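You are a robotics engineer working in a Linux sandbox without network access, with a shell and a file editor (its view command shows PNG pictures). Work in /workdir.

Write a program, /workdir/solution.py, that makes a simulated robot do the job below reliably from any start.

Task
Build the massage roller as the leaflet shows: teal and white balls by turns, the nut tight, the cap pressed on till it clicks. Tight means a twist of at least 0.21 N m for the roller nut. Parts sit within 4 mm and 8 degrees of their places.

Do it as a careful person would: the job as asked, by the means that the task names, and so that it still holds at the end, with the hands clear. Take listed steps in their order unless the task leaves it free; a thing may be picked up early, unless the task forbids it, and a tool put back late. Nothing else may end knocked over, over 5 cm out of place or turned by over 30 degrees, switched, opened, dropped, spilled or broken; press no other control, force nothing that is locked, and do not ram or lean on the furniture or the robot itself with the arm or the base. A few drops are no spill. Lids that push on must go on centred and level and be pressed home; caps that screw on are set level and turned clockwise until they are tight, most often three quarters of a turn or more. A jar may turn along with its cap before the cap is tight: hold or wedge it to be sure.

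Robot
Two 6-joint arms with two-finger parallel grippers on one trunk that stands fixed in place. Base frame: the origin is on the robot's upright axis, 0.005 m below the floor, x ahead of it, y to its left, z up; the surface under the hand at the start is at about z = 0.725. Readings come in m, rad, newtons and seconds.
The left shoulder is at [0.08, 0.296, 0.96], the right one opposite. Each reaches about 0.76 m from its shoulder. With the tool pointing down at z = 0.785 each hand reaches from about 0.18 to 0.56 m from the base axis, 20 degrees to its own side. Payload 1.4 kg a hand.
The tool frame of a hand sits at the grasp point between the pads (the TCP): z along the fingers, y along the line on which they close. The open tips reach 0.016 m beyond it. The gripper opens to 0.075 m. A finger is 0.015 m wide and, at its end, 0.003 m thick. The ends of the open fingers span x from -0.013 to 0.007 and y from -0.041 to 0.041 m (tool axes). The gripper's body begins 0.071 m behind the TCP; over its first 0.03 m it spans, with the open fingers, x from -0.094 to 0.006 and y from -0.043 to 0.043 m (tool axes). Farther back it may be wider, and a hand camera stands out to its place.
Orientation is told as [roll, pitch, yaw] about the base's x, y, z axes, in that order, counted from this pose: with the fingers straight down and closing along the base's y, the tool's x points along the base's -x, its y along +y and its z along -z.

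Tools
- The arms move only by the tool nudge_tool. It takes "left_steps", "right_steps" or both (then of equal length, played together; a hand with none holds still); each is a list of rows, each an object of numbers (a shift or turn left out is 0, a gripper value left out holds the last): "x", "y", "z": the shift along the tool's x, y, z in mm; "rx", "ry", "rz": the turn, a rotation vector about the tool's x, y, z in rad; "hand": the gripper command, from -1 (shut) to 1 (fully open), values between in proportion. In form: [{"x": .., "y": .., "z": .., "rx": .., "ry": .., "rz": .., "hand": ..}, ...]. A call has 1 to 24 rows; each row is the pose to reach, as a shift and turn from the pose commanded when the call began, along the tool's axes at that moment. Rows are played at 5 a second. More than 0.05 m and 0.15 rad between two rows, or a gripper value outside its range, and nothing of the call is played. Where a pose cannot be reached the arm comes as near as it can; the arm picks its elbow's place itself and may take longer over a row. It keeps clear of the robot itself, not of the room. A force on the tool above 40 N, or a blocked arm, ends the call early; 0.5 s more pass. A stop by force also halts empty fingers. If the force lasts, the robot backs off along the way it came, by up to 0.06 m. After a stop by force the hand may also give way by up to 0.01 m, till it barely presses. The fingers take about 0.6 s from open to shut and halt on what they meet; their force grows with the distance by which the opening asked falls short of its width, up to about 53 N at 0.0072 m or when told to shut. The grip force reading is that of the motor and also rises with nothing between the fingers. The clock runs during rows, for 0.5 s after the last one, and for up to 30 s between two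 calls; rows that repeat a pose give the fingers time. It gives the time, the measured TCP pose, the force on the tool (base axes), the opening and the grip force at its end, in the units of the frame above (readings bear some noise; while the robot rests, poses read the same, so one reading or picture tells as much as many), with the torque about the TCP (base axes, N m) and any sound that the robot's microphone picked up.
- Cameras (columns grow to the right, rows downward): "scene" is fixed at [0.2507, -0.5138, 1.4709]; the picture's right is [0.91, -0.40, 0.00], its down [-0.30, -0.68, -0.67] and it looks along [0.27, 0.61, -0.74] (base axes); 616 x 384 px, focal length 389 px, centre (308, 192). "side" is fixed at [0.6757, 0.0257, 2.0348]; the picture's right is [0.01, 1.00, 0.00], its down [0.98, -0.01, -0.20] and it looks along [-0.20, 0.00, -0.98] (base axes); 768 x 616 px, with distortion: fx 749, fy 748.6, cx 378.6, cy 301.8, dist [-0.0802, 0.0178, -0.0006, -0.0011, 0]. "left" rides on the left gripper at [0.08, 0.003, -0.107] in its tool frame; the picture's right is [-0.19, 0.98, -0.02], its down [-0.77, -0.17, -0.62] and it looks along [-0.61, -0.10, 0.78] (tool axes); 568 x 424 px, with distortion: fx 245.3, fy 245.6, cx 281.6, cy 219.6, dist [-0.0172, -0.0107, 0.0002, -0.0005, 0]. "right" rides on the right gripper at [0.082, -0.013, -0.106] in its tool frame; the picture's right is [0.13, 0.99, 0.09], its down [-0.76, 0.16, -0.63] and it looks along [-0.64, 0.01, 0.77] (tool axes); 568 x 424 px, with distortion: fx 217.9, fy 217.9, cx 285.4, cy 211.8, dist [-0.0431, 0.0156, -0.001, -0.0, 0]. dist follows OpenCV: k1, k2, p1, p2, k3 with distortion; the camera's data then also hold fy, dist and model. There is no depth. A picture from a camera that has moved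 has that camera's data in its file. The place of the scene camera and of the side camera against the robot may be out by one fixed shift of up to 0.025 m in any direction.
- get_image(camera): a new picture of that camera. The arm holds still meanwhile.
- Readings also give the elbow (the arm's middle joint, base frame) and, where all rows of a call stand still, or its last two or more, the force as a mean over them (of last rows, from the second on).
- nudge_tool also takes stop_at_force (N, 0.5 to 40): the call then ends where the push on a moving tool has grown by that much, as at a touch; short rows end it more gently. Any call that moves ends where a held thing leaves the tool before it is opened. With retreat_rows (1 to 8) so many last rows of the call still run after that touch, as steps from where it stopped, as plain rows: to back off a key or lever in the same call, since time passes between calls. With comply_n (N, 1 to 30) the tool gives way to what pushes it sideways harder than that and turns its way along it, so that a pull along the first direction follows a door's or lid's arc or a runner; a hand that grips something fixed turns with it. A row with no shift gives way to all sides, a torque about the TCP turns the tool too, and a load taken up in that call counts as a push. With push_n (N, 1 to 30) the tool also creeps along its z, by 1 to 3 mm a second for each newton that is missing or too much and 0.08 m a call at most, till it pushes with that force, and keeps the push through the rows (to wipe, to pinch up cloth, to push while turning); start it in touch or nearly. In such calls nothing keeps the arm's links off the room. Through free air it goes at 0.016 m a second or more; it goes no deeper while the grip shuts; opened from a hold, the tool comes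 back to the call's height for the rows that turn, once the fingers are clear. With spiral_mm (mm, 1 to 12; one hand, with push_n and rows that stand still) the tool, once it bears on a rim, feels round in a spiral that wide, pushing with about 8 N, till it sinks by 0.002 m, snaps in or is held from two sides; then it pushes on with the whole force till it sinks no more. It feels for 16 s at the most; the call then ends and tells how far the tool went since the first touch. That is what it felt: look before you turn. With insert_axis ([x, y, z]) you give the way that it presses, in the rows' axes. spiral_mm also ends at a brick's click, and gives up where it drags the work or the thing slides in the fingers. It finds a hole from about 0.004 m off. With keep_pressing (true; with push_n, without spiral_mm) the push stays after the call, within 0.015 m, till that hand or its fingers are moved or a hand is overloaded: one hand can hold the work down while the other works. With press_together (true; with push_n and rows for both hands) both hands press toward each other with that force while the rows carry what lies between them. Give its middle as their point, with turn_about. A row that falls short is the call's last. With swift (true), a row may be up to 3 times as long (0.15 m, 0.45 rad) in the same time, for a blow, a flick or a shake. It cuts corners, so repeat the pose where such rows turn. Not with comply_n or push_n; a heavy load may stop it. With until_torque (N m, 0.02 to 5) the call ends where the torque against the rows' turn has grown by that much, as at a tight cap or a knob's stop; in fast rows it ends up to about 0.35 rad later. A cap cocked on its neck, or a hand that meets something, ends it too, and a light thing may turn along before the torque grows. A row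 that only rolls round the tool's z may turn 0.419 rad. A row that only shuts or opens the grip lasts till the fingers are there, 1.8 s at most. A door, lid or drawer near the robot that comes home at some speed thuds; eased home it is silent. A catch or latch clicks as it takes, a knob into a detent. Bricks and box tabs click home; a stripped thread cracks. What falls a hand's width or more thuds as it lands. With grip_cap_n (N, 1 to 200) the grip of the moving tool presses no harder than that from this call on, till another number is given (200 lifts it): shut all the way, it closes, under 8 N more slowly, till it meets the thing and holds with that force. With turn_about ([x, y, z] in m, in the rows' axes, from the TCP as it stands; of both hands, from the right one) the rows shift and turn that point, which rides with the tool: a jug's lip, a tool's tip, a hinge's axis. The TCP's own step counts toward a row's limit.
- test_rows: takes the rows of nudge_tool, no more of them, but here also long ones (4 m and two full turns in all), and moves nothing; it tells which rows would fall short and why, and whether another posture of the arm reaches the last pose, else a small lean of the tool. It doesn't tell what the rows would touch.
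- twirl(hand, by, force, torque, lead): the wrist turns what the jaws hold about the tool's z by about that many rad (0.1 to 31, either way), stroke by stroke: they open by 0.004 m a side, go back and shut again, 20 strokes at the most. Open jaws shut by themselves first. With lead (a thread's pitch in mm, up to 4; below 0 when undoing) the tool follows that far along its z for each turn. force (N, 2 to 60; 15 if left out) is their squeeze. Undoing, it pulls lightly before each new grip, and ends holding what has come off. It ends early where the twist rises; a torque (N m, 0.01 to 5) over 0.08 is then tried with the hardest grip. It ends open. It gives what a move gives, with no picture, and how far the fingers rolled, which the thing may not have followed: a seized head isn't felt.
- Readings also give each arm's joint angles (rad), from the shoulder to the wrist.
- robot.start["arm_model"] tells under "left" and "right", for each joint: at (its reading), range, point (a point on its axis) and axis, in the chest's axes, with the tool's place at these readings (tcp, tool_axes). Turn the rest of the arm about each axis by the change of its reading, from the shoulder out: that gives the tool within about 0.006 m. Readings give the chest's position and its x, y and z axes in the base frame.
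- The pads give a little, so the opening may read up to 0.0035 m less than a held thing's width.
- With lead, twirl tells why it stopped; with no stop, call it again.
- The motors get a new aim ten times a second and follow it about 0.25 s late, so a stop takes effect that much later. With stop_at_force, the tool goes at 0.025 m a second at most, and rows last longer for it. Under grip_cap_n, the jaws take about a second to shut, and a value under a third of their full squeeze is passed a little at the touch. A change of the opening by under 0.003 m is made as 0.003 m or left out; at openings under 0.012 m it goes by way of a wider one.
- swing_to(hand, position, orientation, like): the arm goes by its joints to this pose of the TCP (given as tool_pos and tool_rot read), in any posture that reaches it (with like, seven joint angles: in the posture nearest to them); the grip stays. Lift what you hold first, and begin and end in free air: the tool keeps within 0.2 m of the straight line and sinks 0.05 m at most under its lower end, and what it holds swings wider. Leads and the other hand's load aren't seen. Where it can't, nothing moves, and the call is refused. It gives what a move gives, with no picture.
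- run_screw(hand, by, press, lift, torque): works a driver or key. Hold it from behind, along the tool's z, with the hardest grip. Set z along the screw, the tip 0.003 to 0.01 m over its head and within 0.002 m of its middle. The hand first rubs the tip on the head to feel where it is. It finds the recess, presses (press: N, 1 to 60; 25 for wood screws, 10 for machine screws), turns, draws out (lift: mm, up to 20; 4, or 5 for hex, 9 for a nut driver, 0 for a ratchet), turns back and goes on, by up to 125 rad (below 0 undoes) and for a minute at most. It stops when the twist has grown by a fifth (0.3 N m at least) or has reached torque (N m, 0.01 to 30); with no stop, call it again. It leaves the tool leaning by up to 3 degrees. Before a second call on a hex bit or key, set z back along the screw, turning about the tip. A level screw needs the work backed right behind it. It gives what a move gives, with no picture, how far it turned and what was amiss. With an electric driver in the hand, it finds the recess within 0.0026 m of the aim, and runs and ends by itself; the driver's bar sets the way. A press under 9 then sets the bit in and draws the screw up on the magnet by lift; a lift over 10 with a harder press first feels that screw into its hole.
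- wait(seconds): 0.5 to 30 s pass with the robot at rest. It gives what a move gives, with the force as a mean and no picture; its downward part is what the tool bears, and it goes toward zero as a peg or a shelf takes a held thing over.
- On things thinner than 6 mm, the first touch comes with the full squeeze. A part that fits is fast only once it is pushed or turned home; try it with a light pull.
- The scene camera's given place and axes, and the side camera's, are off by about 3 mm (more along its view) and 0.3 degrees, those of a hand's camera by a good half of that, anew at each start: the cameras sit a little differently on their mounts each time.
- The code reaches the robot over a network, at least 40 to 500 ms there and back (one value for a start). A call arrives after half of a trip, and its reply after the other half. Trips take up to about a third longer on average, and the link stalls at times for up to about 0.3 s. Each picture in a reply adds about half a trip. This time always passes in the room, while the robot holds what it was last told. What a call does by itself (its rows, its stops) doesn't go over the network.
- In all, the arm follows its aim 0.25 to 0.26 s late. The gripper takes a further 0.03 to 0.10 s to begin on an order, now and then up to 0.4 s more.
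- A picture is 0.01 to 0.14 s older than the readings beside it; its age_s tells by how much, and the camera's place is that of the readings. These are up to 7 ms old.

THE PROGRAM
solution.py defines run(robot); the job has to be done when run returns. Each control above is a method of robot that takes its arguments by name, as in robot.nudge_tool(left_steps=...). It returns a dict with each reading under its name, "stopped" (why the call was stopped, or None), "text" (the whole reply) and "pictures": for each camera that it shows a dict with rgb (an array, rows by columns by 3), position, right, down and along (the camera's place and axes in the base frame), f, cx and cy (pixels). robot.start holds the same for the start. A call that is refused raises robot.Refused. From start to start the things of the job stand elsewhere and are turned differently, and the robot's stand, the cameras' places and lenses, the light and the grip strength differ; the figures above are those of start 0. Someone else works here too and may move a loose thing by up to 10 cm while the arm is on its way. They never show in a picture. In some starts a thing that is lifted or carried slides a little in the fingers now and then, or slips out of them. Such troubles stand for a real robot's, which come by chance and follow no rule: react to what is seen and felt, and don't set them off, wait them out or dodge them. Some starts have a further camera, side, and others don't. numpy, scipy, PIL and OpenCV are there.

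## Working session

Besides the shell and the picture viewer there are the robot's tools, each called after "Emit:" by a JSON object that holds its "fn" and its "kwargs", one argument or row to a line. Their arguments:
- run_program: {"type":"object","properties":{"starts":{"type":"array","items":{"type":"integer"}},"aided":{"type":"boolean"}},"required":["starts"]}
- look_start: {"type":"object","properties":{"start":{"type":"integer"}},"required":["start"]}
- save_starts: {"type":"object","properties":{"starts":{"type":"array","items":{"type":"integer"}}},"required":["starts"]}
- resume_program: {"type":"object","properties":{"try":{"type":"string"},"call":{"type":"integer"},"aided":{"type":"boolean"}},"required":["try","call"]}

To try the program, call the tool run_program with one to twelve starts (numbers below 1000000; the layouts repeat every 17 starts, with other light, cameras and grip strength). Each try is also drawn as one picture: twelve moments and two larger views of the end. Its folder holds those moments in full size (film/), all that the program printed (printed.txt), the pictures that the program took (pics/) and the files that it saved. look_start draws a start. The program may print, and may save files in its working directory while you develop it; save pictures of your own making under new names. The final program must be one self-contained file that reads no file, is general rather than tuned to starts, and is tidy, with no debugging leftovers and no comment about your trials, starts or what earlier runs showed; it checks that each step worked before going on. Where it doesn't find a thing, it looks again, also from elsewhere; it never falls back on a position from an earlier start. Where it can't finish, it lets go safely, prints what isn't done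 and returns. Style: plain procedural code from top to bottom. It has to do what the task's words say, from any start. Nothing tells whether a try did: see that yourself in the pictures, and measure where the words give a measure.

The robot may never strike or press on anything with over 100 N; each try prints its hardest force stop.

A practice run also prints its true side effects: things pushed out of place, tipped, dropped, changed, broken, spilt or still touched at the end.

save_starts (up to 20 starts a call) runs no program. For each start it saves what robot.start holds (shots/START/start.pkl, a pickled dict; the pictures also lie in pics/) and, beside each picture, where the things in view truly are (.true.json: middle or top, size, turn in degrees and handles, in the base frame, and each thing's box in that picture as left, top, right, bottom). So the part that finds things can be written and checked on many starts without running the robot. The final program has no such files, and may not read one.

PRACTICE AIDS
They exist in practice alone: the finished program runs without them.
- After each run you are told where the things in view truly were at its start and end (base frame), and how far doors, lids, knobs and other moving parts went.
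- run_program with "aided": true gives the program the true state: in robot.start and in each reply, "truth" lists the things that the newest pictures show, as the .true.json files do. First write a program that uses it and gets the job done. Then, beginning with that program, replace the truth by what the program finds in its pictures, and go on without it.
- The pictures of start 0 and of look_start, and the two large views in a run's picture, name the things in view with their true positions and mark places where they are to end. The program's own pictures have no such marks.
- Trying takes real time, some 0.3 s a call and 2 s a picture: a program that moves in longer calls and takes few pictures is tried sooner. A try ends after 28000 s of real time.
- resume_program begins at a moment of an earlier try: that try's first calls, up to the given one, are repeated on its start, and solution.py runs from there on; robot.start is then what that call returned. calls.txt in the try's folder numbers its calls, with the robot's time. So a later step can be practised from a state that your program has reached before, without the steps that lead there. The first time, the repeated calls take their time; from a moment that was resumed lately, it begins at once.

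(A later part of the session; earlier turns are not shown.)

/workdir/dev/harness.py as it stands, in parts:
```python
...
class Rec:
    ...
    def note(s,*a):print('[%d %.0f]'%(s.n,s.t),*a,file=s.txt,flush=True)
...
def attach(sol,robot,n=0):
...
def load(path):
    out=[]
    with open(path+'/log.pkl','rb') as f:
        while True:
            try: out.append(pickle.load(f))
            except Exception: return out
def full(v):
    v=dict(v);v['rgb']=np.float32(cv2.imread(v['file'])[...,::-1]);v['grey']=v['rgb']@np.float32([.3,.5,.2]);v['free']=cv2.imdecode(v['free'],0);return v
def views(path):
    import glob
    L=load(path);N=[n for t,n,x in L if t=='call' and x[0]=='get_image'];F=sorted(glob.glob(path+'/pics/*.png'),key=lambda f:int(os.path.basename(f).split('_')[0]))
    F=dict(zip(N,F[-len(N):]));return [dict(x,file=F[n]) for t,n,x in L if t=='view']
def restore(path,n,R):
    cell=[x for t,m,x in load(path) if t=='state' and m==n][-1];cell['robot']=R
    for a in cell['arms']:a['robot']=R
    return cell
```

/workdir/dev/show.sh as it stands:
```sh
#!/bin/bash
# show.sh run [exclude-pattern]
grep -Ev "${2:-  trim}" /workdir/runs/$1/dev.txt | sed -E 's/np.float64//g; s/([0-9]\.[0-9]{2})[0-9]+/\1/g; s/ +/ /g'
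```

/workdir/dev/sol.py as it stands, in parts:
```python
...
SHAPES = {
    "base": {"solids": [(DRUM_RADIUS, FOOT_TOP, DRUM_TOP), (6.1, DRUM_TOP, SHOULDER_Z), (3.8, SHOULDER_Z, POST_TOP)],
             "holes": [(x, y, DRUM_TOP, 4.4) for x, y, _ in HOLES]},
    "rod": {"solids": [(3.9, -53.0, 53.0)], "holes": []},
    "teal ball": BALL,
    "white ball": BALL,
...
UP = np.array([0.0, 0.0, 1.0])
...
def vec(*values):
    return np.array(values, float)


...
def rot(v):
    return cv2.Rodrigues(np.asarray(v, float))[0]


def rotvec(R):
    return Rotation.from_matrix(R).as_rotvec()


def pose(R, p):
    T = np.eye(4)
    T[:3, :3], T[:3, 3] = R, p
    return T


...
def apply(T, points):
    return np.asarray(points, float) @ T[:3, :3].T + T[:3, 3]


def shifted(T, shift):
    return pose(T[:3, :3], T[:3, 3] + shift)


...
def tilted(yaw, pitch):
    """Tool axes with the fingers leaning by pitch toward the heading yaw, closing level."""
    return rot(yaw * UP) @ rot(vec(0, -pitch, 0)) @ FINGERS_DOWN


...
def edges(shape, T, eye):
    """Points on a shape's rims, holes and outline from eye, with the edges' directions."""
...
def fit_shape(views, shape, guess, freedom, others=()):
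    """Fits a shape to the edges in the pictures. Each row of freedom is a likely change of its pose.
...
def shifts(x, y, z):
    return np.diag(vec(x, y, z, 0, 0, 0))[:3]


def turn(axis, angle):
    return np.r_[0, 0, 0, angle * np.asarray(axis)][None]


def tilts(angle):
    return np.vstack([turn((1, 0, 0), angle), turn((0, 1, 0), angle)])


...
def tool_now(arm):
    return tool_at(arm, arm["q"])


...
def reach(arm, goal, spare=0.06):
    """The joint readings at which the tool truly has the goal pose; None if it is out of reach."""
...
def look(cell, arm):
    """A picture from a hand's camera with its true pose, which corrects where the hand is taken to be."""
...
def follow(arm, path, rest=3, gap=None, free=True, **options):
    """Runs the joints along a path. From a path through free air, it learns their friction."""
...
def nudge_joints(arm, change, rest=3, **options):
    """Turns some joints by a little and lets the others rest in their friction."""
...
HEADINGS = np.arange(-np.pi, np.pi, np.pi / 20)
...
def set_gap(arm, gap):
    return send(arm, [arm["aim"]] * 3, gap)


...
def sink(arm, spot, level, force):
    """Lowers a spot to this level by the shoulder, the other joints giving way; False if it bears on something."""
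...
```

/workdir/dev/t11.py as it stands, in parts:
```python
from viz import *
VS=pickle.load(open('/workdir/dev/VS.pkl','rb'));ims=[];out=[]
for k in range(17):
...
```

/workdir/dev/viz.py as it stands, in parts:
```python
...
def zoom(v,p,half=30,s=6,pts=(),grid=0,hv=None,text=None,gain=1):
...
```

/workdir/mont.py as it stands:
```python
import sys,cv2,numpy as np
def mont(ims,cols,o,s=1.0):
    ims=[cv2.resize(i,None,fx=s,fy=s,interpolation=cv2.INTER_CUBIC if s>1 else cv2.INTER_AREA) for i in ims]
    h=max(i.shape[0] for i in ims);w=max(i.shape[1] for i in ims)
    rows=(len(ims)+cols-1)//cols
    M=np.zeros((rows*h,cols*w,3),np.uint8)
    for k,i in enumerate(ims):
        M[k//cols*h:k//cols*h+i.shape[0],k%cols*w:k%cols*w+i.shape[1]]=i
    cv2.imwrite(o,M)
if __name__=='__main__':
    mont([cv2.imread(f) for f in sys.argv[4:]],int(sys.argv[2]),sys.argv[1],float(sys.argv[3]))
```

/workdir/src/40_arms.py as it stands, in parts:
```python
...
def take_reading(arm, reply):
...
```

```bash
cd /workdir && dev/show.sh 013_start8 xxx | awk -F'[][ ]' '($2>=116&&$2<=135)' | grep trim; cat > solution.py <<'E'
import sys,os;sys.path.insert(0,'/workdir/dev')
import harness,sol
from sol import *
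def run(robot):
    R=harness.attach(sol,robot,136);note=R.note
    cell=harness.restore('/workdir/runs/013_start8',136,R)
    o,arm=cell['arms'];spot=arm['held']['grip'][:3,3]
    sink(arm,spot,140,3.5)
    def rep(t):
        r=arm['reply'];T=tool_now(arm);note(t,apply(T,spot),'yaw %.2f'%np.arctan2(-T[0,1],T[1,1]),(arm['aim']-arm['q'])*1e3,r['right_moment'],r.get('right_mean force'),arm['gap'])
    def see():
        T,s,_=fit_shape([look(cell,o),look(cell,arm)],SHAPES['nut'],pose(np.eye(3),apply(tool_now(arm),spot)*UP),np.vstack([shifts(.5,.5,2),tilts(.02)]),cell['fitted']);note('NUT',T[:3,3],T[:3,2],s);return T[2,3]
    def arc(y0,y1,z,p,step,**k):
        path=[]
        for y in np.linspace(y0,y1,int(abs(y1-y0)/step)+2)[1:]:
            Rt=tilted(y,p);path.append(reach(arm,pose(Rt,z*UP-Rt@spot),.01))
        follow(arm,path,free=False,**k)
    z=see();rep('start')
    ok=[y for y in HEADINGS if reach(arm,pose(tilted(y,.45),z*UP-tilted(y,.45)@spot),.03) is not None];note(min(ok),max(ok))
    y=0.63;arm['held']=None
    for k in range(5):
        for yy in np.arange(y,-0.9,-np.pi/4):
            arc(yy,yy-np.pi/4,z-5,.45,.1);rep('turn')
        nudge_joints(arm,np.zeros(6),1,gap=45);z=see()
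        y=0.63+np.pi/4;arc(0.63-np.pi/2,y,z,.45,.135);rep('back');set_gap(arm,0);rep('shut')
    sol.mark(cell,'end')
E
```

```text
[116 232] trim [-0.3 2.07] [ 1.47 18.05 23.19 -27.14 -0.71 8.42]
[117 234] trim [-1.57 -0.64] [ 0.33 0.55 -5.65 -15.76 -10.54 0.34]
[118 236] trim [1.09 0.25] [ 0.7 -0.87 -2.36 8.87 -6.22 -0.25]
[119 238] trim [-1.75 -0.71] [ 0.05 -1.17 -0.52 -15.22 6.98 0.2 ]
[120 240] trim [ 0.75 -0.17] [ 1.02 -1.54 -0.04 8.89 -3.22 0.29]
[123 241] trim [-2.38 -2.77] [ 1.12 0.05 -1.18 -7.88 7.25 -0.11]
[124 244] trim [-0.81 -0.35] [-0.94 -1.35 -0.54 14.83 5.79 0.32]
[125 245] trim [1.03 0.46] [-0.52 -0.92 -0.84 10.55 0.97 -0.3 ]
[126 247] trim [-0.41 -1.25] [ -1.04 -1.15 -0.27 -18.39 -0.19 -0.43]
[127 249] trim [0.18 0.7 ] [-0.09 -0.73 -0.2 8.68 6.96 0.81]
[130 250] trim [-1.68 -0.05] [ 1.93 -0.21 -1.11 -16.41 -3.98 0.1 ]
[131 252] trim [-0.72 -1.33] [ 0.15 -1.26 -1.18 17.52 -5.38 0.05]
[132 254] trim [1.38 1.29] [-1.15 -1.33 0.42 8.87 4.92 -0.68]
[133 256] trim [0.27 0.21] [ -0.45 -0.92 -1.18 -23.32 -0.16 -0.14]
```

Emit:
{"fn": "resume_program", "kwargs": {
  "try": "013_start8",
  "call": 136
}}

```text
start 8: the program crashed; ended at 268 s after 8 calls; force stops 0; side effects: roller nut is still touched; picture: runs/014_start8/film.png
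truly, at the start (base frame, m): steel rod middle [0.561, 0.203, 0.782], turned -48.0 degrees; steel rod middle [0.559, 0.147, 0.782], turned -102.0 degrees; steel rod middle [0.549, 0.125, 0.782], turned -33.0 degrees; steel rod middle [0.56, 0.1, 0.782], turned 106.0 degrees; massage ball middle [0.429, -0.156, 0.742], turned 6.0 degrees; massage ball middle [0.388, -0.299, 0.734], turned -53.0 degrees; massage ball middle [0.423, 0.159, 0.742], turned -113.0 degrees; massage ball middle [0.415, -0.095, 0.742], turned 140.0 degrees; massage ball middle [0.342, 0.226, 0.742], turned -63.0 degrees; massage ball middle [0.319, -0.224, 0.742], turned 52.0 degrees; massage ball middle [0.423, 0.084, 0.742], turned -108.0 degrees; massage ball middle [0.31, -0.144, 0.742], turned 102.0 degrees; massage ball middle [0.369, 0.147, 0.742], turned -90.0 degrees; massage ball middle [0.424, 0.219, 0.742], turned -3.0 degrees; massage ball middle [0.327, 0.05, 0.742], turned 4.0 degrees; massage ball middle [0.32, -0.057, 0.742], turned 120.0 degrees
truly, at the end (base frame, m): steel rod middle [0.561, 0.203, 0.782], turned -48.0 degrees; steel rod middle [0.559, 0.147, 0.782], turned -102.0 degrees; steel rod middle [0.549, 0.125, 0.782], turned -33.0 degrees; steel rod middle [0.56, 0.1, 0.782], turned 106.0 degrees; massage ball middle [0.429, -0.156, 0.742], turned 6.0 degrees; massage ball middle [0.388, -0.299, 0.734], turned -53.0 degrees; massage ball middle [0.423, 0.159, 0.742], turned -113.0 degrees; massage ball middle [0.415, -0.095, 0.742], turned 140.0 degrees; massage ball middle [0.342, 0.226, 0.742], turned -63.0 degrees; massage ball middle [0.319, -0.224, 0.742], turned 52.0 degrees; massage ball middle [0.423, 0.084, 0.742], turned -108.0 degrees; massage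 ball middle [0.31, -0.144, 0.742], turned 102.0 degrees; massage ball middle [0.369, 0.147, 0.742], turned -90.0 degrees; massage ball middle [0.424, 0.219, 0.742], turned -3.0 degrees; massage ball middle [0.327, 0.05, 0.742], turned 4.0 degrees; massage ball middle [0.32, -0.057, 0.742], turned 120.0 degrees
Traceback (most recent call last):
  File "solution.py", line 23, in run
    arc(yy,yy-np.pi/4,z-5,.45,.1);rep('turn')
    ~~~^^^^^^^^^^^^^^^^^^^^^^^^^^
  File "solution.py", line 17, in arc
    follow(arm,path,free=False,**k)
    ~~~~~~^^^^^^^^^^^^^^^^^^^^^^^^^
  File "/workdir/dev/sol.py", line 1030, in follow
    ways = np.clip(np.diff([arm["q"]] + path, axis=0) * len(path) / 0.001, -1, 1)
                   ~~~~~~~^^^^^^^^^^^^^^^^^^^^^^^^^^^
ValueError: setting an array element with a sequence. The requested array has an inhomogeneous shape after 1 dimensions. The detected shape was (9,) + inhomogeneous part.
```

```bash
cd /workdir; r=$(ls runs | tail -1); echo $r; dev/show.sh $r | cut -c1-170
```

```text
014_start8
[136 0] sink [ 0.07 -0.67 173.92] -1.3 [ 1.25 15.62 -0.12 -1.23 0.9 0.31]
[137 259] sink [ 0.27 -1.22 166.61] -1.0 [ 1.13 17.63 0.52 1.21 0.75 0.45]
[138 261] sink [ 0.68 -1.32 158.34] -1.3 [ 0.34 15.82 -0.04 4.67 -0.27 -0.07]
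[139 262] sink [ 0.36 -1.41 156.52] 1.2 [-0.23 30.94 -1.77 0.16 0.11 -0.15]
[140 263] sink [ 0.06 -1.23 156.3 ] 2.9 [-0.72 41.39 -1.61 -0.19 -0.15 0.18]
[141 264] sink [ -0.12 -0.79 156.18] 4.5 [-0.91 50.72 0.73 -1.41 0.41 1.45]
[143 264] NUT [ 0.06 0.01 156.81] [-0. -0. 1.] 0.52
[143 264] start [ -0.2 -0.29 157.15] yaw 0.63 [-0.91 50.72 0.73 -1.41 0.41 1.45] [-0.05, -0.07, 0.02] None 26.5
[143 264] -0.62 2.04
[144 268] turn [ -0.4 0.47 157.52] yaw -0.15 [ 4.6 31.86 -7.19 -1.75 10.75 14.4 ] [0.05, 0.14, 0.08] [-8.31, -8.42, -0.11] 26.3
```

```bash
cd /workdir && sed -i 's/np.arange(y,-0.9,-np.pi\/4)/np.arange(y,0,-np.pi\/4)/; s/arc(0.63-np.pi\/2,y/arc(0.63-np.pi\/4,y/; s/for k in range(5)/for k in range(6)/' solution.py
```

```text
(no output)
```

Emit:
{"fn": "resume_program", "kwargs": {
  "try": "013_start8",
  "call": 136
}}

```text
start 8: the program ran to its end; ended at 341 s after 48 calls; force stops 0; side effects: roller nut is still touched; picture: runs/015_start8/film.png
truly, at the start (base frame, m): steel rod middle [0.561, 0.203, 0.782], turned -48.0 degrees; steel rod middle [0.559, 0.147, 0.782], turned -102.0 degrees; steel rod middle [0.549, 0.125, 0.782], turned -33.0 degrees; steel rod middle [0.56, 0.1, 0.782], turned 106.0 degrees; massage ball middle [0.429, -0.156, 0.742], turned 6.0 degrees; massage ball middle [0.388, -0.299, 0.734], turned -53.0 degrees; massage ball middle [0.423, 0.159, 0.742], turned -113.0 degrees; massage ball middle [0.415, -0.095, 0.742], turned 140.0 degrees; massage ball middle [0.342, 0.226, 0.742], turned -63.0 degrees; massage ball middle [0.319, -0.224, 0.742], turned 52.0 degrees; massage ball middle [0.423, 0.084, 0.742], turned -108.0 degrees; massage ball middle [0.31, -0.144, 0.742], turned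 102.0 degrees; massage ball middle [0.369, 0.147, 0.742], turned -90.0 degrees; massage ball middle [0.424, 0.219, 0.742], turned -3.0 degrees; massage ball middle [0.327, 0.05, 0.742], turned 4.0 degrees; massage ball middle [0.32, -0.057, 0.742], turned 120.0 degrees
truly, at the end (base frame, m): steel rod middle [0.561, 0.203, 0.782], turned -48.0 degrees; steel rod middle [0.559, 0.147, 0.782], turned -102.0 degrees; steel rod middle [0.549, 0.125, 0.782], turned -33.0 degrees; steel rod middle [0.56, 0.1, 0.782], turned 106.0 degrees; massage ball middle [0.429, -0.156, 0.742], turned 6.0 degrees; massage ball middle [0.388, -0.299, 0.734], turned -53.0 degrees; massage ball middle [0.423, 0.159, 0.742], turned -113.0 degrees; massage ball middle [0.415, -0.095, 0.742], turned 140.0 degrees; massage ball middle [0.342, 0.226, 0.742], turned -63.0 degrees; massage ball middle [0.319, -0.224, 0.742], turned 52.0 degrees; massage ball middle [0.423, 0.084, 0.742], turned -108.0 degrees; massage ball middle [0.31, -0.144, 0.742], turned 102.0 degrees; massage ball middle [0.37, 0.147, 0.742], turned -90.0 degrees; massage ball middle [0.424, 0.219, 0.742], turned -3.0 degrees; massage ball middle [0.327, 0.05, 0.742], turned 4.0 degrees; massage ball middle [0.32, -0.057, 0.742], turned 120.0 degrees
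```

```bash
cd /workdir; r=$(ls runs | tail -1); echo $r; dev/show.sh $r "  sink"| cut -c1-170
```

```text
015_start8
[143 264] NUT [ 0.09 -0.02 156.85] [ 0. -0. 1.] 0.51
[143 264] start [ -0.14 -0.28 157.16] yaw 0.63 [-1.07 50.65 0.83 -1.33 0.27 0.41] [-0.09, -0.08, 0.01] None 26.5
[143 264] -0.62 2.04
[144 268] turn [ -0.05 0.11 157.59] yaw -0.14 [ 6.04 37.72 -18.25 10.26 14.44 27.98] [-0.23, 0.38, 0.11] [-7.37, -7.6, 0.23] 26.3
[147 270] NUT [ 0.17 -0.44 156.41] [0.01 0. 1. ] 0.55
[148 274] back [ 0.33 -0.3 153.67] yaw 1.41 [ -7.93 19.12 -17.03 12.91 -12.95 -12.83] [-0.01, -0.1, -0.08] [-9.88, -4.99, -2.09] 45.40
[149 276] shut [ -0.54 -0.26 153.52] yaw 1.42 [ -6.79 18.71 -16.92 9.53 -5.79 -7.84] [0.04, 0.02, -0.02] [-9.05, -4.45, -0.23] 26.59
[150 279] turn [ -0.77 1.12 154.19] yaw 0.63 [ 4.53 -15.69 4.72 -10.73 14.49 10.65] [-0.02, 0.02, 0.11] [7.47, 5.14, 2.25] 26.5
[151 282] turn [ -0.57 0.72 153.1 ] yaw -0.15 [ 5.61 24.58 -9.12 2.2 15.08 11. ] [0.15, -0.06, 0.1] [-8.45, -8.97, 0.06] 26.5
[154 283] NUT [ 0.21 -0.52 156.02] [ 0.01 -0. 1. ] 0.55
[155 288] back [ 1.37 -0.6 154.45] yaw 1.41 [ -5.71 18.15 -11.13 9.56 -11.34 -12.6 ] [0.01, -0.03, -0.13] [-9.5, -4.85, -1.65] 45.40
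[156 289] shut [ 0.05 -0.46 154.53] yaw 1.42 [ -5.31 18.26 -10.83 4.42 -4.25 -6.38] [-0.16, -0.14, -0.09] [-8.44, -4.03, -0.4] 26.3
[157 292] turn [ 0.02 1.14 154.98] yaw 0.63 [ 5.16 -20.1 17.44 -21.39 13.97 12.03] [-0.17, 0.18, 0.09] [7.73, 4.63, 2.16] 26.3
[158 295] turn [ 0.2 -0.07 153.91] yaw -0.15 [ 8. 27.7 -10.28 3.44 16.12 14.2 ] [0.08, 0.17, 0.12] [-8.73, -8.56, 0.11] 26.20
[161 296] NUT [ 0.2 -0.14 155.74] [ 0.01 -0. 1. ] 0.55
[162 301] back [ -0.23 -0.91 154.47] yaw 1.41 [ -6.37 23.98 -20.08 11.14 -9.43 -11.27] [-0.04, -0.09, -0.08] [-10.68, -5.55, -1.87] 45.19
[163 302] shut [ -0.39 -0.91 154.44] yaw 1.42 [ -6.43 24.2 -20.52 10.23 -8.03 -5.4 ] [0.0, -0.06, -0.07] [-9.12, -4.28, -0.54] 26.20
[164 305] turn [ -1.14 0.98 154.89] yaw 0.64 [ 4.38 -21.92 23. -31.41 15.32 13.27] [0.12, -0.05, 0.15] [6.52, 4.08, 1.9] 26.0
[165 308] turn [ -1.05 0.86 153.68] yaw -0.15 [ 5.24 33.7 -21.07 10.94 16.43 11.82] [0.14, 0.06, 0.08] [-9.46, -9.38, -0.22] 26.0
[168 309] NUT [ -0.1 -0.02 147.04] [-0.01 -0. 1. ] 0.39
[169 314] back [ 0.1 -0.59 144.86] yaw 1.41 [ -6.71 21.72 -19.69 13.56 -9.93 -11.73] [-0.01, -0.06, -0.1] [-10.54, -5.51, -1.68] 45.1
[170 315] shut [ -0.35 -0.41 145.08] yaw 1.42 [ -6.04 17.99 -11.91 4.57 -4.73 -6.23] [0.01, -0.03, -0.06] [-10.62, -5.5, -0.59] 25.9
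[171 318] turn [ -0.92 1.09 145.94] yaw 0.63 [ 4.47 -17.84 13.69 -21.33 14.66 10.76] [0.03, 0.1, 0.1] [7.58, 4.58, 1.79] 25.8
[172 321] turn [ -0.8 0.7 144.69] yaw -0.14 [ 6.49 28.26 -11.76 4. 19.79 19.68] [-0.03, 0.28, 0.1] [-7.58, -8.09, 0.15] 25.8
[175 322] NUT [ 0.13 0.02 146.3 ] [-0.01 0. 1. ] 0.38
[176 327] back [ 0.52 -0.07 145.42] yaw 1.41 [ -6.99 21.81 -15.07 10.88 -9.42 -9.86] [-0.02, -0.11, -0.1] [-10.22, -5.6, -1.7] 44.8
[177 328] shut [ 0.03 -0.05 145.44] yaw 1.42 [ -6.85 21.93 -15.12 9.11 -7. -8.1 ] [-0.07, -0.1, -0.08] [-8.65, -4.04, -0.49] 25.8
[178 331] turn [ -0.13 1.32 146.08] yaw 0.64 [ 4.71 -17.43 15.62 -20.59 14.71 14.97] [0.03, -0.11, 0.1] [7.08, 4.19, 1.78] 25.8
[179 334] turn [ -0.2 0.49 144.8 ] yaw -0.15 [ 6.53 25.76 -4.01 -3.27 15.4 11.87] [0.17, 0.06, 0.11] [-8.54, -8.65, -0.11] 25.8
[182 335] NUT [ 0.15 -0.12 146.12] [-0. -0. 1.] 0.32
[183 340] back [ -0.03 -0.87 144.71] yaw 1.41 [ -6.24 23.92 -20.61 12.97 -9.88 -13.62] [0.01, -0.1, -0.04] [-10.33, -5.24, -1.81] 44.8
[184 341] shut [ -0.23 -0.81 144.71] yaw 1.42 [ -5.63 24.07 -21.06 12.28 -6.38 -8.87] [0.01, 0.03, -0.09] [-9.19, -4.41, -0.43] 25.8
[184 341] MARK end cpu 1
```

```bash
cd /workdir && python3 - <<'E'
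s=open('solution.py').read()
s=s[:s.index("    y=0.63;arm")]+'''    arm['held']=None
    nudge_joints(arm,np.zeros(6),1,gap=45)
    lo,hi=0.63-np.pi/4,0.63+np.pi/2;p=.6;y=.63
    arc(.63,.7,z,.52,.02)
    ok=[y for y in HEADINGS if reach(arm,pose(tilted(y,p),z*UP-tilted(y,p)@spot),.03) is not None];note(min(ok),max(ok))
    arc(.7,.63,z,p,.02);set_gap(arm,0);lo,hi=-.45,-.45+3*np.pi/4;arc(.63,lo,z-2,p,.1);y=lo
    for k in range(22):
        nudge_joints(arm,np.zeros(6),1,gap=45)
        if k%3==0:z=see(z)
        arc(y,hi,z,p,.135);set_gap(arm,0)
        done=not arc(hi,lo,z-2,p,.118 if z>151 else .06,until_torque=.22);rep('turn %d'%k);z-=1.25*3/8
        if done:
            sol.mark(cell,'tight');break
    T=tool_now(arm);y=np.arctan2(-T[0,1],T[1,1]);z=apply(T,spot)[2]
    for k in range(14):
        arc(y,y-.04,z,p,.02);y-=.04;rep('more %.2f'%y)
    nudge_joints(arm,np.zeros(6),1,gap=45);see(z)
'''
s=s.replace("def see():","def see(z):").replace("apply(tool_now(arm),spot)*UP),np.vstack([shifts(.5,.5,2)","z*UP),np.vstack([shifts(.5,.5,.8)").replace("z=see();","z=see(157);").replace("        follow(arm,path","        return follow(arm,path")
open('solution.py','w').write(s)
E
```

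```text
(no output)
```

Emit:
{"fn": "resume_program", "kwargs": {
  "try": "013_start8",
  "call": 136
}}

```text
start 8: the program ran to its end; ended at 492 s after 92 calls; force stops 0; side effects: none; picture: runs/016_start8/film.png
truly, at the start (base frame, m): steel rod middle [0.561, 0.203, 0.782], turned -48.0 degrees; steel rod middle [0.559, 0.147, 0.782], turned -102.0 degrees; steel rod middle [0.549, 0.125, 0.782], turned -33.0 degrees; steel rod middle [0.56, 0.1, 0.782], turned 106.0 degrees; massage ball middle [0.429, -0.156, 0.742], turned 6.0 degrees; massage ball middle [0.388, -0.299, 0.734], turned -53.0 degrees; massage ball middle [0.423, 0.159, 0.742], turned -113.0 degrees; massage ball middle [0.415, -0.095, 0.742], turned 140.0 degrees; massage ball middle [0.342, 0.226, 0.742], turned -63.0 degrees; massage ball middle [0.319, -0.224, 0.742], turned 52.0 degrees; massage ball middle [0.423, 0.084, 0.742], turned -108.0 degrees; massage ball middle [0.31, -0.144, 0.742], turned 102.0 degrees; massage ball middle [0.369, 0.147, 0.742], turned -90.0 degrees; massage ball middle [0.424, 0.219, 0.742], turned -3.0 degrees; massage ball middle [0.327, 0.05, 0.742], turned 4.0 degrees; massage ball middle [0.32, -0.057, 0.742], turned 120.0 degrees
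truly, at the end (base frame, m): steel rod middle [0.561, 0.204, 0.782], turned -48.0 degrees; steel rod middle [0.559, 0.147, 0.782], turned -102.0 degrees; steel rod middle [0.549, 0.125, 0.782], turned -33.0 degrees; steel rod middle [0.56, 0.1, 0.782], turned 106.0 degrees; massage ball middle [0.43, -0.156, 0.742], turned 6.0 degrees; massage ball middle [0.388, -0.299, 0.734], turned -53.0 degrees; massage ball middle [0.423, 0.159, 0.742], turned -113.0 degrees; massage ball middle [0.415, -0.095, 0.742], turned 140.0 degrees; massage ball middle [0.342, 0.226, 0.742], turned -63.0 degrees; massage ball middle [0.32, -0.224, 0.742], turned 52.0 degrees; massage ball middle [0.423, 0.084, 0.742], turned -108.0 degrees; massage ball middle [0.31, -0.144, 0.742], turned 102.0 degrees; massage ball middle [0.37, 0.147, 0.742], turned -90.0 degrees; massage ball middle [0.425, 0.219, 0.742], turned -3.0 degrees; massage ball middle [0.327, 0.05, 0.742], turned 4.0 degrees; massage ball middle [0.321, -0.057, 0.742], turned 120.0 degrees
```

```bash
cd /workdir; r=$(ls runs | tail -1); echo $r; dev/show.sh $r "  sink"| cut -c1-220
```

```text
016_start8
[143 265] NUT [ 0.05 -0.01 156.88] [0. 0. 1.] 0.53
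[143 265] start [ -0.14 -0.23 157.17] yaw 0.63 [-1.05 50.65 0.84 -1.32 0.42 1.38] [-0.06, -0.07, 0.01] None 26.5
[143 265] -0.62 2.04
[145 269] -0.78 2.04
[151 277] NUT [ 0. -0.59 156.92] [ 0.01 -0. 1. ] 0.53
[154 291] turn 0 [ -1.41 1. 154.15] yaw -0.45 [ 4.34 26.01 -20.14 9.43 15.32 2.18] [0.34, -0.32, 0.09] [-8.71, -9.54, -0.58] 26.20
[158 305] turn 1 [ -1.59 1.43 154.84] yaw -0.46 [ 3.55 26.97 -17.31 5.8 15. -2.59] [0.38, -0.33, 0.1] [-8.79, -9.69, -0.54] 26.0
[162 320] turn 2 [ -2.38 1.21 153.18] yaw -0.45 [ 2.09 27.31 -22.68 10.34 14.23 9.56] [0.21, -0.33, 0.09] [-8.95, -9.4, -0.29] 26.0
[165 321] NUT [ -0.08 -0.3 155.13] [ 0.01 -0. 1. ] 0.56
[168 334] turn 3 [ -4.1 2.55 152.4 ] yaw -0.45 [ 1.73 27.95 -20.75 4.58 24.85 0.98] [0.32, -0.3, 0.06] [-8.98, -9.55, -0.6] 25.9
[172 348] turn 4 [ -3.68 2.34 152.36] yaw -0.45 [ 1.51 22.81 -10.11 -4.24 21.75 1.71] [0.28, -0.29, 0.12] [-9.4, -9.62, -1.16] 25.9
[176 363] turn 5 [ -3. 2.07 151.87] yaw -0.45 [ 0.38 20.97 -8.4 -4.86 14.18 -2.6 ] [0.32, -0.29, 0.05] [-8.81, -9.89, 0.1] 26.0
[179 364] NUT [ -0.11 -0.41 153.67] [ 0.01 -0. 1. ] 0.46
[182 379] turn 6 [ -2.67 1.28 151.21] yaw -0.44 [ 3.42 30.32 -25.77 12.27 19.62 10.72] [0.15, -0.08, 0.09] [-8.17, -9.59, 0.1] 26.0
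[186 394] turn 7 [ -2.29 1.08 150.54] yaw -0.44 [ 5.08 31.19 -27.88 15.99 22.66 16.16] [0.12, 0.15, 0.13] [-7.94, -9.55, -0.38] 26.0
[190 408] turn 8 [ -2.64 1.18 149.55] yaw -0.45 [ 0.47 21.34 -13.45 0.32 9.9 3.53] [0.19, -0.31, 0.11] [-8.89, -9.38, -1.54] 26.0
[193 410] NUT [ -0.22 -0.42 152.21] [ 0.01 -0. 1. ] 0.49
[196 424] turn 9 [ -3.29 1.2 148.75] yaw -0.44 [ 1.4 28.63 -26.98 12.47 16.31 14.51] [0.04, -0.03, 0.05] [-8.16, -9.06, 0.03] 26.0
[200 439] turn 10 [ -3.27 1.77 149.51] yaw -0.45 [ 0.64 26.56 -18.22 2.63 14.94 -0.27] [0.3, -0.32, 0.12] [-8.88, -9.83, -1.34] 26.0
[204 453] turn 11 [ -3.52 1.4 147.79] yaw -0.45 [ 1.59 25.28 -20.16 4.76 17.95 7.12] [0.15, -0.18, 0.09] [-8.97, -9.28, -0.79] 26.0
[207 454] NUT [ -0.29 -0.34 150.65] [ 0. -0. 1.] 0.45
[210 463] REPLY nudge_tool stopped in row 4 (right hand): the torque grew by the amount asked; the commanded pose is now the measured one
[211 464] turn 12 [ -2.55 -1.41 149.55] yaw 1.78 [ 0.23 -0.68 2.28 -5.7 1.08 9.89] [-0.11, 0.31, 0.06] None 26.0
[211 464] MARK tight cpu 2
[212 466] more 1.74 [ -2.53 -0.4 149.8 ] yaw 1.74 [ 4.11 -25.03 11.16 -23.49 10.6 6.61] [-0.08, 0.04, 0.09] [10.41, 4.45, 1.64] 26.0
[213 468] more 1.70 [ -2.54 -0.39 149.74] yaw 1.70 [ 3.51 -24.12 10.17 -22.14 8.54 3.22] [-0.22, 0.22, 0.09] [9.39, 4.1, 1.35] 26.0
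[214 470] more 1.66 [ -2.54 -0.36 149.78] yaw 1.67 [ 3.87 -29.32 20.6 -34.59 11.46 17.94] [0.05, -0.12, 0.09] [9.3, 3.45, 1.24] 26.0
[215 472] more 1.62 [ -2.58 -0.33 149.76] yaw 1.63 [ 3.41 -27.05 17. -31.42 10.53 17.74] [0.09, -0.1, 0.12] [9.06, 3.28, 0.91] 26.0
[216 473] more 1.58 [ -2.57 -0.33 149.74] yaw 1.59 [ 3.15 -26.57 16.71 -31.41 9.91 18.21] [0.05, -0.13, 0.12] [7.29, 2.76, 1.09] 26.0
[217 475] more 1.54 [ -2.53 -0.21 149.73] yaw 1.55 [ 3.12 -27.62 19.05 -33.71 10.61 19.78] [0.2, -0.27, 0.09] [8.2, 2.73, 1.03] 26.0
[218 477] more 1.50 [ -2.87 -0.24 149.8 ] yaw 1.51 [ 3.46 -27.42 19.38 -35.03 12.17 16.6 ] [0.27, 0.04, 0.14] [8.01, 2.51, 0.44] 26.0
[219 479] more 1.46 [ -2.8 -0.31 149.86] yaw 1.46 [ 3.6 -23.56 12.55 -26.94 10.52 7.25] [-0.08, 0.09, 0.11] [8.83, 3.85, 1.13] 26.0
[220 481] more 1.42 [ -2.65 -0.45 149.73] yaw 1.43 [ 4.72 -26.5 17.88 -33.36 14.05 15.17] [-0.03, -0.07, 0.11] [8.33, 3.99, 1.17] 26.0
[221 483] more 1.38 [ -2.79 -0.32 149.71] yaw 1.38 [ 3.99 -22.62 10.76 -25.21 11.61 6.86] [-0.16, 0.1, 0.16] [8.38, 3.84, 1.21] 26.0
[222 485] more 1.34 [ -2.99 -0.2 149.7 ] yaw 1.35 [ 3.86 -23.36 12.65 -28.12 13.11 10.35] [-0.08, 0.12, 0.08] [8.56, 3.66, 1.31] 26.0
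[223 487] more 1.30 [ -2.84 -0.16 149.64] yaw 1.31 [ 4.52 -27.2 19.97 -35.32 14.94 10.74] [0.24, 0.08, 0.11] [7.1, 2.83, 1.07] 26.0
[224 488] more 1.26 [ -3.01 -0.23 149.62] yaw 1.26 [ 5.42 -26.46 18.6 -33.84 16.1 2.74] [-0.01, 0.27, 0.1] [8.87, 3.45, 1.12] 26.0
[225 490] more 1.22 [ -2.94 -0.35 149.74] yaw 1.22 [ 5.68 -22.32 11.22 -26.12 15.92 1.92] [-0.21, 0.36, 0.06] [9.06, 4.5, 1.01] 26.0
[228 492] NUT [ -1.48 1.04 151.19] [0.01 0. 1. ] 0.49
```

```bash
cd /workdir && cat > dev/t22.py <<'E'
from viz import *
import harness as H
V=[H.full(v) for v in H.views('runs/'+sys.argv[1])];ims=[]
for a,b in zip(V[::2],V[1::2]):
    T,s,_=fit_shape([a,b],SHAPES['base'],np.eye(4),np.vstack([shifts(1,1,.1),turn(UP,.05),tilts(.005)]),[dict(kind='disc',T=pose(np.eye(3),125*UP))]);print(a['n'],T[:3,3],rotvec(T[:3,:3])*1e3,s,a['score'],b['score'],a['T'][:3,3])
for v in V[:2]+V[-2:]:
    e=v['T'][:3,3];ims.append(zoom(v,(0,0,143),30,6,[edges(SHAPES[k],pose(np.eye(3),z*UP),e)[0] for k,z in(('nut',151),('washer',135),('base',0))],hv=36,gain=1.5))
mont(ims,4,'v/a.png')
E
python3 dev/t22.py 016_start8
```

```text
Traceback (most recent call last):
  File "/workdir/dev/t22.py", line 8, in <module>
    mont(ims,4,'v/a.png')
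    ~~~~^^^^^^^^^^^^^^^^^
  File "/workdir/mont.py", line 4, in mont
    h=max(i.shape[0] for i in ims);w=max(i.shape[1] for i in ims)
ValueError: max() iterable argument is empty
```

View /workdir/v/a.png

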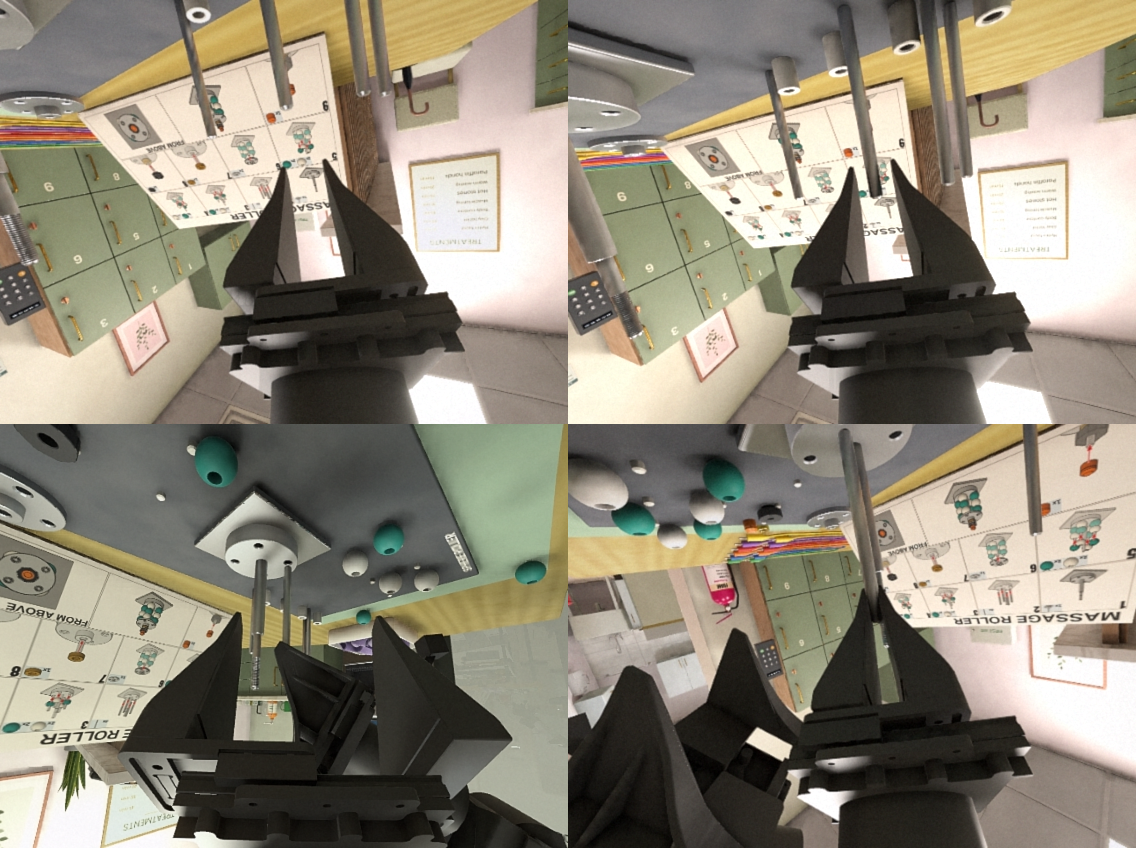

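```bash
cd /workdir && ls runs/016_start8/pics | head -30 | tr '\n' ' '; cat >> dev/harness.py <<'E'
def replay(sol,path,cell):
    import glob,json
    L=load(path);C=[(n,x) for t,n,x in L if t=='call'];N=[n for n,x in C if x[0]=='get_image']
    F=dict(zip(N,sorted(glob.glob(path+'/pics/*.png'),key=lambda f:int(os.path.basename(f).split('_')[0]))[-len(N):]));out=[]
    class Fake:
        def get_image(s,camera):
            j=json.load(open(F[n][:-4]+'.json'));j['rgb']=cv2.imread(F[n])[...,::-1];return {'pictures':{camera:j}}
    cell['robot']=Fake()
    for n,x in C:
        if x[0]!='get_image':[sol.take_reading(a,x[2]) for a in cell['arms']]
        else:out.append(dict(sol.look(cell,cell['arms'][x[1]['camera']=='right']),n=n))
    return out
E
sed -i "s|^V=.*|V=H.replay(sys.modules['sol'],'runs/'+sys.argv[1],H.restore('runs/013_start8',136,None));ims=[]|" dev/t22.py; rm v/a.png; python3 dev/t22.py 016_start8
```

```text
169_left.json 169_left.png 170_right.json 170_right.png 178_left.json 178_left.png 179_right.json 179_right.png 194_left.json 194_left.png 195_right.json 195_right.png 210_left.json 210_left.png 211_right.json 211_right.png 226_left.json 226_left.png 227_right.json 227_right.png 242_left.json 242_left.png 243_right.json 243_right.png 265_left.json 265_left.png 266_right.json 266_right.png 142 [ 0.12 -0.26  0.04] [-0.43 -4.43 -2.6 ] 0.5545239031673667 270.0 160.0 [-180.57  249.74  355.03]
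150 [ 0.07 -0.44  0.  ] [ 1.45 -0.07  2.67] 0.5518710842480868 195.0 177.0 [-180.52  249.49  354.91]
164 [-0.44 -0.14 -0.03] [  0.36  -0.58 -16.18] 0.5217872123062437 192.0 185.0 [-180.4   249.29  354.94]
178 [-0.58 -0.33 -0.02] [  0.76   4.4  -23.38] 0.5205021868336728 194.0 183.0 [-180.56  249.15  355.08]
192 [-0.77 -0.24 -0.01] [ -0.47   0.78 -47.37] 0.5261263656545864 181.0 170.0 [-180.32  248.96  355.08]
206 [-1.01 -0.11 -0.01] [  1.    -0.08 -71.54] 0.5293677801979232 173.0 168.0 [-180.39  249.1   355.28]
227 [-0.77 -0.02  0.06] [ -1.06  -3.06 -80.84] 0.49649528146641814 242.0 127.0 [-180.35  249.44  355.27]
```

```bash
cd /workdir && head -3 runs/016_start8/calls.txt | cut -c1-200; grep -n swing runs/016_start8/calls.txt | cut -c1-200; cat runs/016_start8/printed.txt | head
```

```text
1 2.8 s nudge_tool
2 6.5 s nudge_tool
3 8.6 s nudge_tool
211:211 464.0 s swing_to
```

View /workdir/v/a.png

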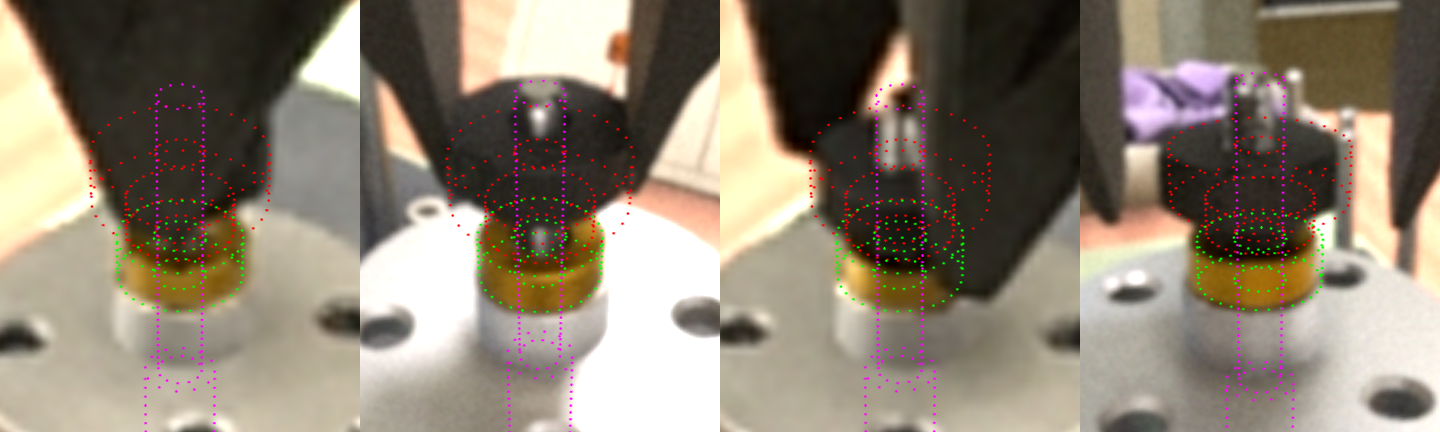

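```bash
cd /workdir && cat > solution.py <<'E'
import sys,os;sys.path.insert(0,'/workdir/dev')
import harness,sol
from sol import *
def run(robot):
    R=harness.attach(sol,robot,211);note=R.note;look=sol.look
    cell=harness.restore('/workdir/runs/016_start8',211,R)
    o,arm=cell['arms'];spot=vec(2,0,9.2);base=cell['fitted'][0];base['T']=pose(rot(-.075*UP),(-1,0,0))
    def rep(t):
        r=arm['reply'];T=tool_now(arm)
        base['T'],s,_=fit_shape([look(cell,o)],SHAPES['base'],base['T'],np.vstack([shifts(1,1,.1),turn(UP,.07)]),cell['fitted'][1:])
        note(t,apply(T,spot),'yaw %.3f'%np.arctan2(-T[0,1],T[1,1]),((arm['aim']-arm['q'])*1e3).round(),r['right_moment'],arm['gap'],'base',base['T'][:2,3],round(1e3*rotvec(base['T'][:3,:3])[2]))
    def arc(y0,y1,z,p,step,**k):
        path=[]
        for y in np.linspace(y0,y1,int(abs(y1-y0)/step)+2)[1:]:
            Rt=tilted(y,p);path.append(reach(arm,pose(Rt,base['T'][:3,3]+z*UP-Rt@spot),.01))
        return follow(arm,path,free=False,**k)
    y=1.78;n=0
    for k in range(40):
        if y<-.3:
            nudge_joints(arm,np.zeros(6),1,gap=45);arc(y,y+np.pi/2,150,.6,.13);y+=np.pi/2;set_gap(arm,0)
        d=.25 if arm['reply']['right_moment'][2]<.2 else .06
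        arc(y,y-d,149,.6,.05);y-=d;rep('t')
        n+=arm['reply']['right_moment'][2]>.24
        if n==1:sol.mark(cell)
        if n>9:break
    nudge_joints(arm,np.zeros(6),1,gap=45)
    T,s,_=fit_shape([look(cell,o),look(cell,arm)],SHAPES['nut'],shifted(base['T'],150*UP),shifts(.5,.5,.8),cell['fitted']);note('NUT',T[:3,3],s)
    sol.mark(cell)
E
```

```text
(no output)
```

Emit:
{"fn": "resume_program", "kwargs": {
  "try": "016_start8",
  "call": 211
}}

```text
start 8: the program ran to its end; ended at 607 s after 98 calls; force stops 0; side effects: none; picture: runs/017_start8/film.png
truly, at the start (base frame, m): steel rod middle [0.561, 0.203, 0.782], turned -48.0 degrees; steel rod middle [0.559, 0.147, 0.782], turned -102.0 degrees; steel rod middle [0.549, 0.125, 0.782], turned -33.0 degrees; steel rod middle [0.56, 0.1, 0.782], turned 106.0 degrees; massage ball middle [0.429, -0.156, 0.742], turned 6.0 degrees; massage ball middle [0.388, -0.299, 0.734], turned -53.0 degrees; massage ball middle [0.423, 0.159, 0.742], turned -113.0 degrees; massage ball middle [0.415, -0.095, 0.742], turned 140.0 degrees; massage ball middle [0.342, 0.226, 0.742], turned -63.0 degrees; massage ball middle [0.319, -0.224, 0.742], turned 52.0 degrees; massage ball middle [0.423, 0.084, 0.742], turned -108.0 degrees; massage ball middle [0.31, -0.144, 0.742], turned 102.0 degrees; massage ball middle [0.369, 0.147, 0.742], turned -90.0 degrees; massage ball middle [0.424, 0.219, 0.742], turned -3.0 degrees; massage ball middle [0.327, 0.05, 0.742], turned 4.0 degrees; massage ball middle [0.32, -0.057, 0.742], turned 120.0 degrees
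truly, at the end (base frame, m): steel rod middle [0.562, 0.204, 0.782], turned -48.0 degrees; steel rod middle [0.56, 0.147, 0.782], turned -102.0 degrees; steel rod middle [0.549, 0.125, 0.782], turned -33.0 degrees; steel rod middle [0.561, 0.1, 0.782], turned 106.0 degrees; massage ball middle [0.43, -0.156, 0.742], turned 6.0 degrees; massage ball middle [0.388, -0.299, 0.734], turned -53.0 degrees; massage ball middle [0.423, 0.159, 0.742], turned -113.0 degrees; massage ball middle [0.416, -0.095, 0.742], turned 140.0 degrees; massage ball middle [0.342, 0.226, 0.742], turned -63.0 degrees; massage ball middle [0.32, -0.224, 0.742], turned 52.0 degrees; massage ball middle [0.497, 0.093, 0.742], turned -99.0 degrees; massage ball middle [0.31, -0.144, 0.742], turned 102.0 degrees; massage ball middle [0.37, 0.147, 0.742], turned -90.0 degrees; massage ball middle [0.425, 0.219, 0.742], turned -3.0 degrees; massage ball middle [0.327, 0.05, 0.742], turned 4.0 degrees; massage ball middle [0.321, -0.057, 0.742], turned 120.0 degrees
```

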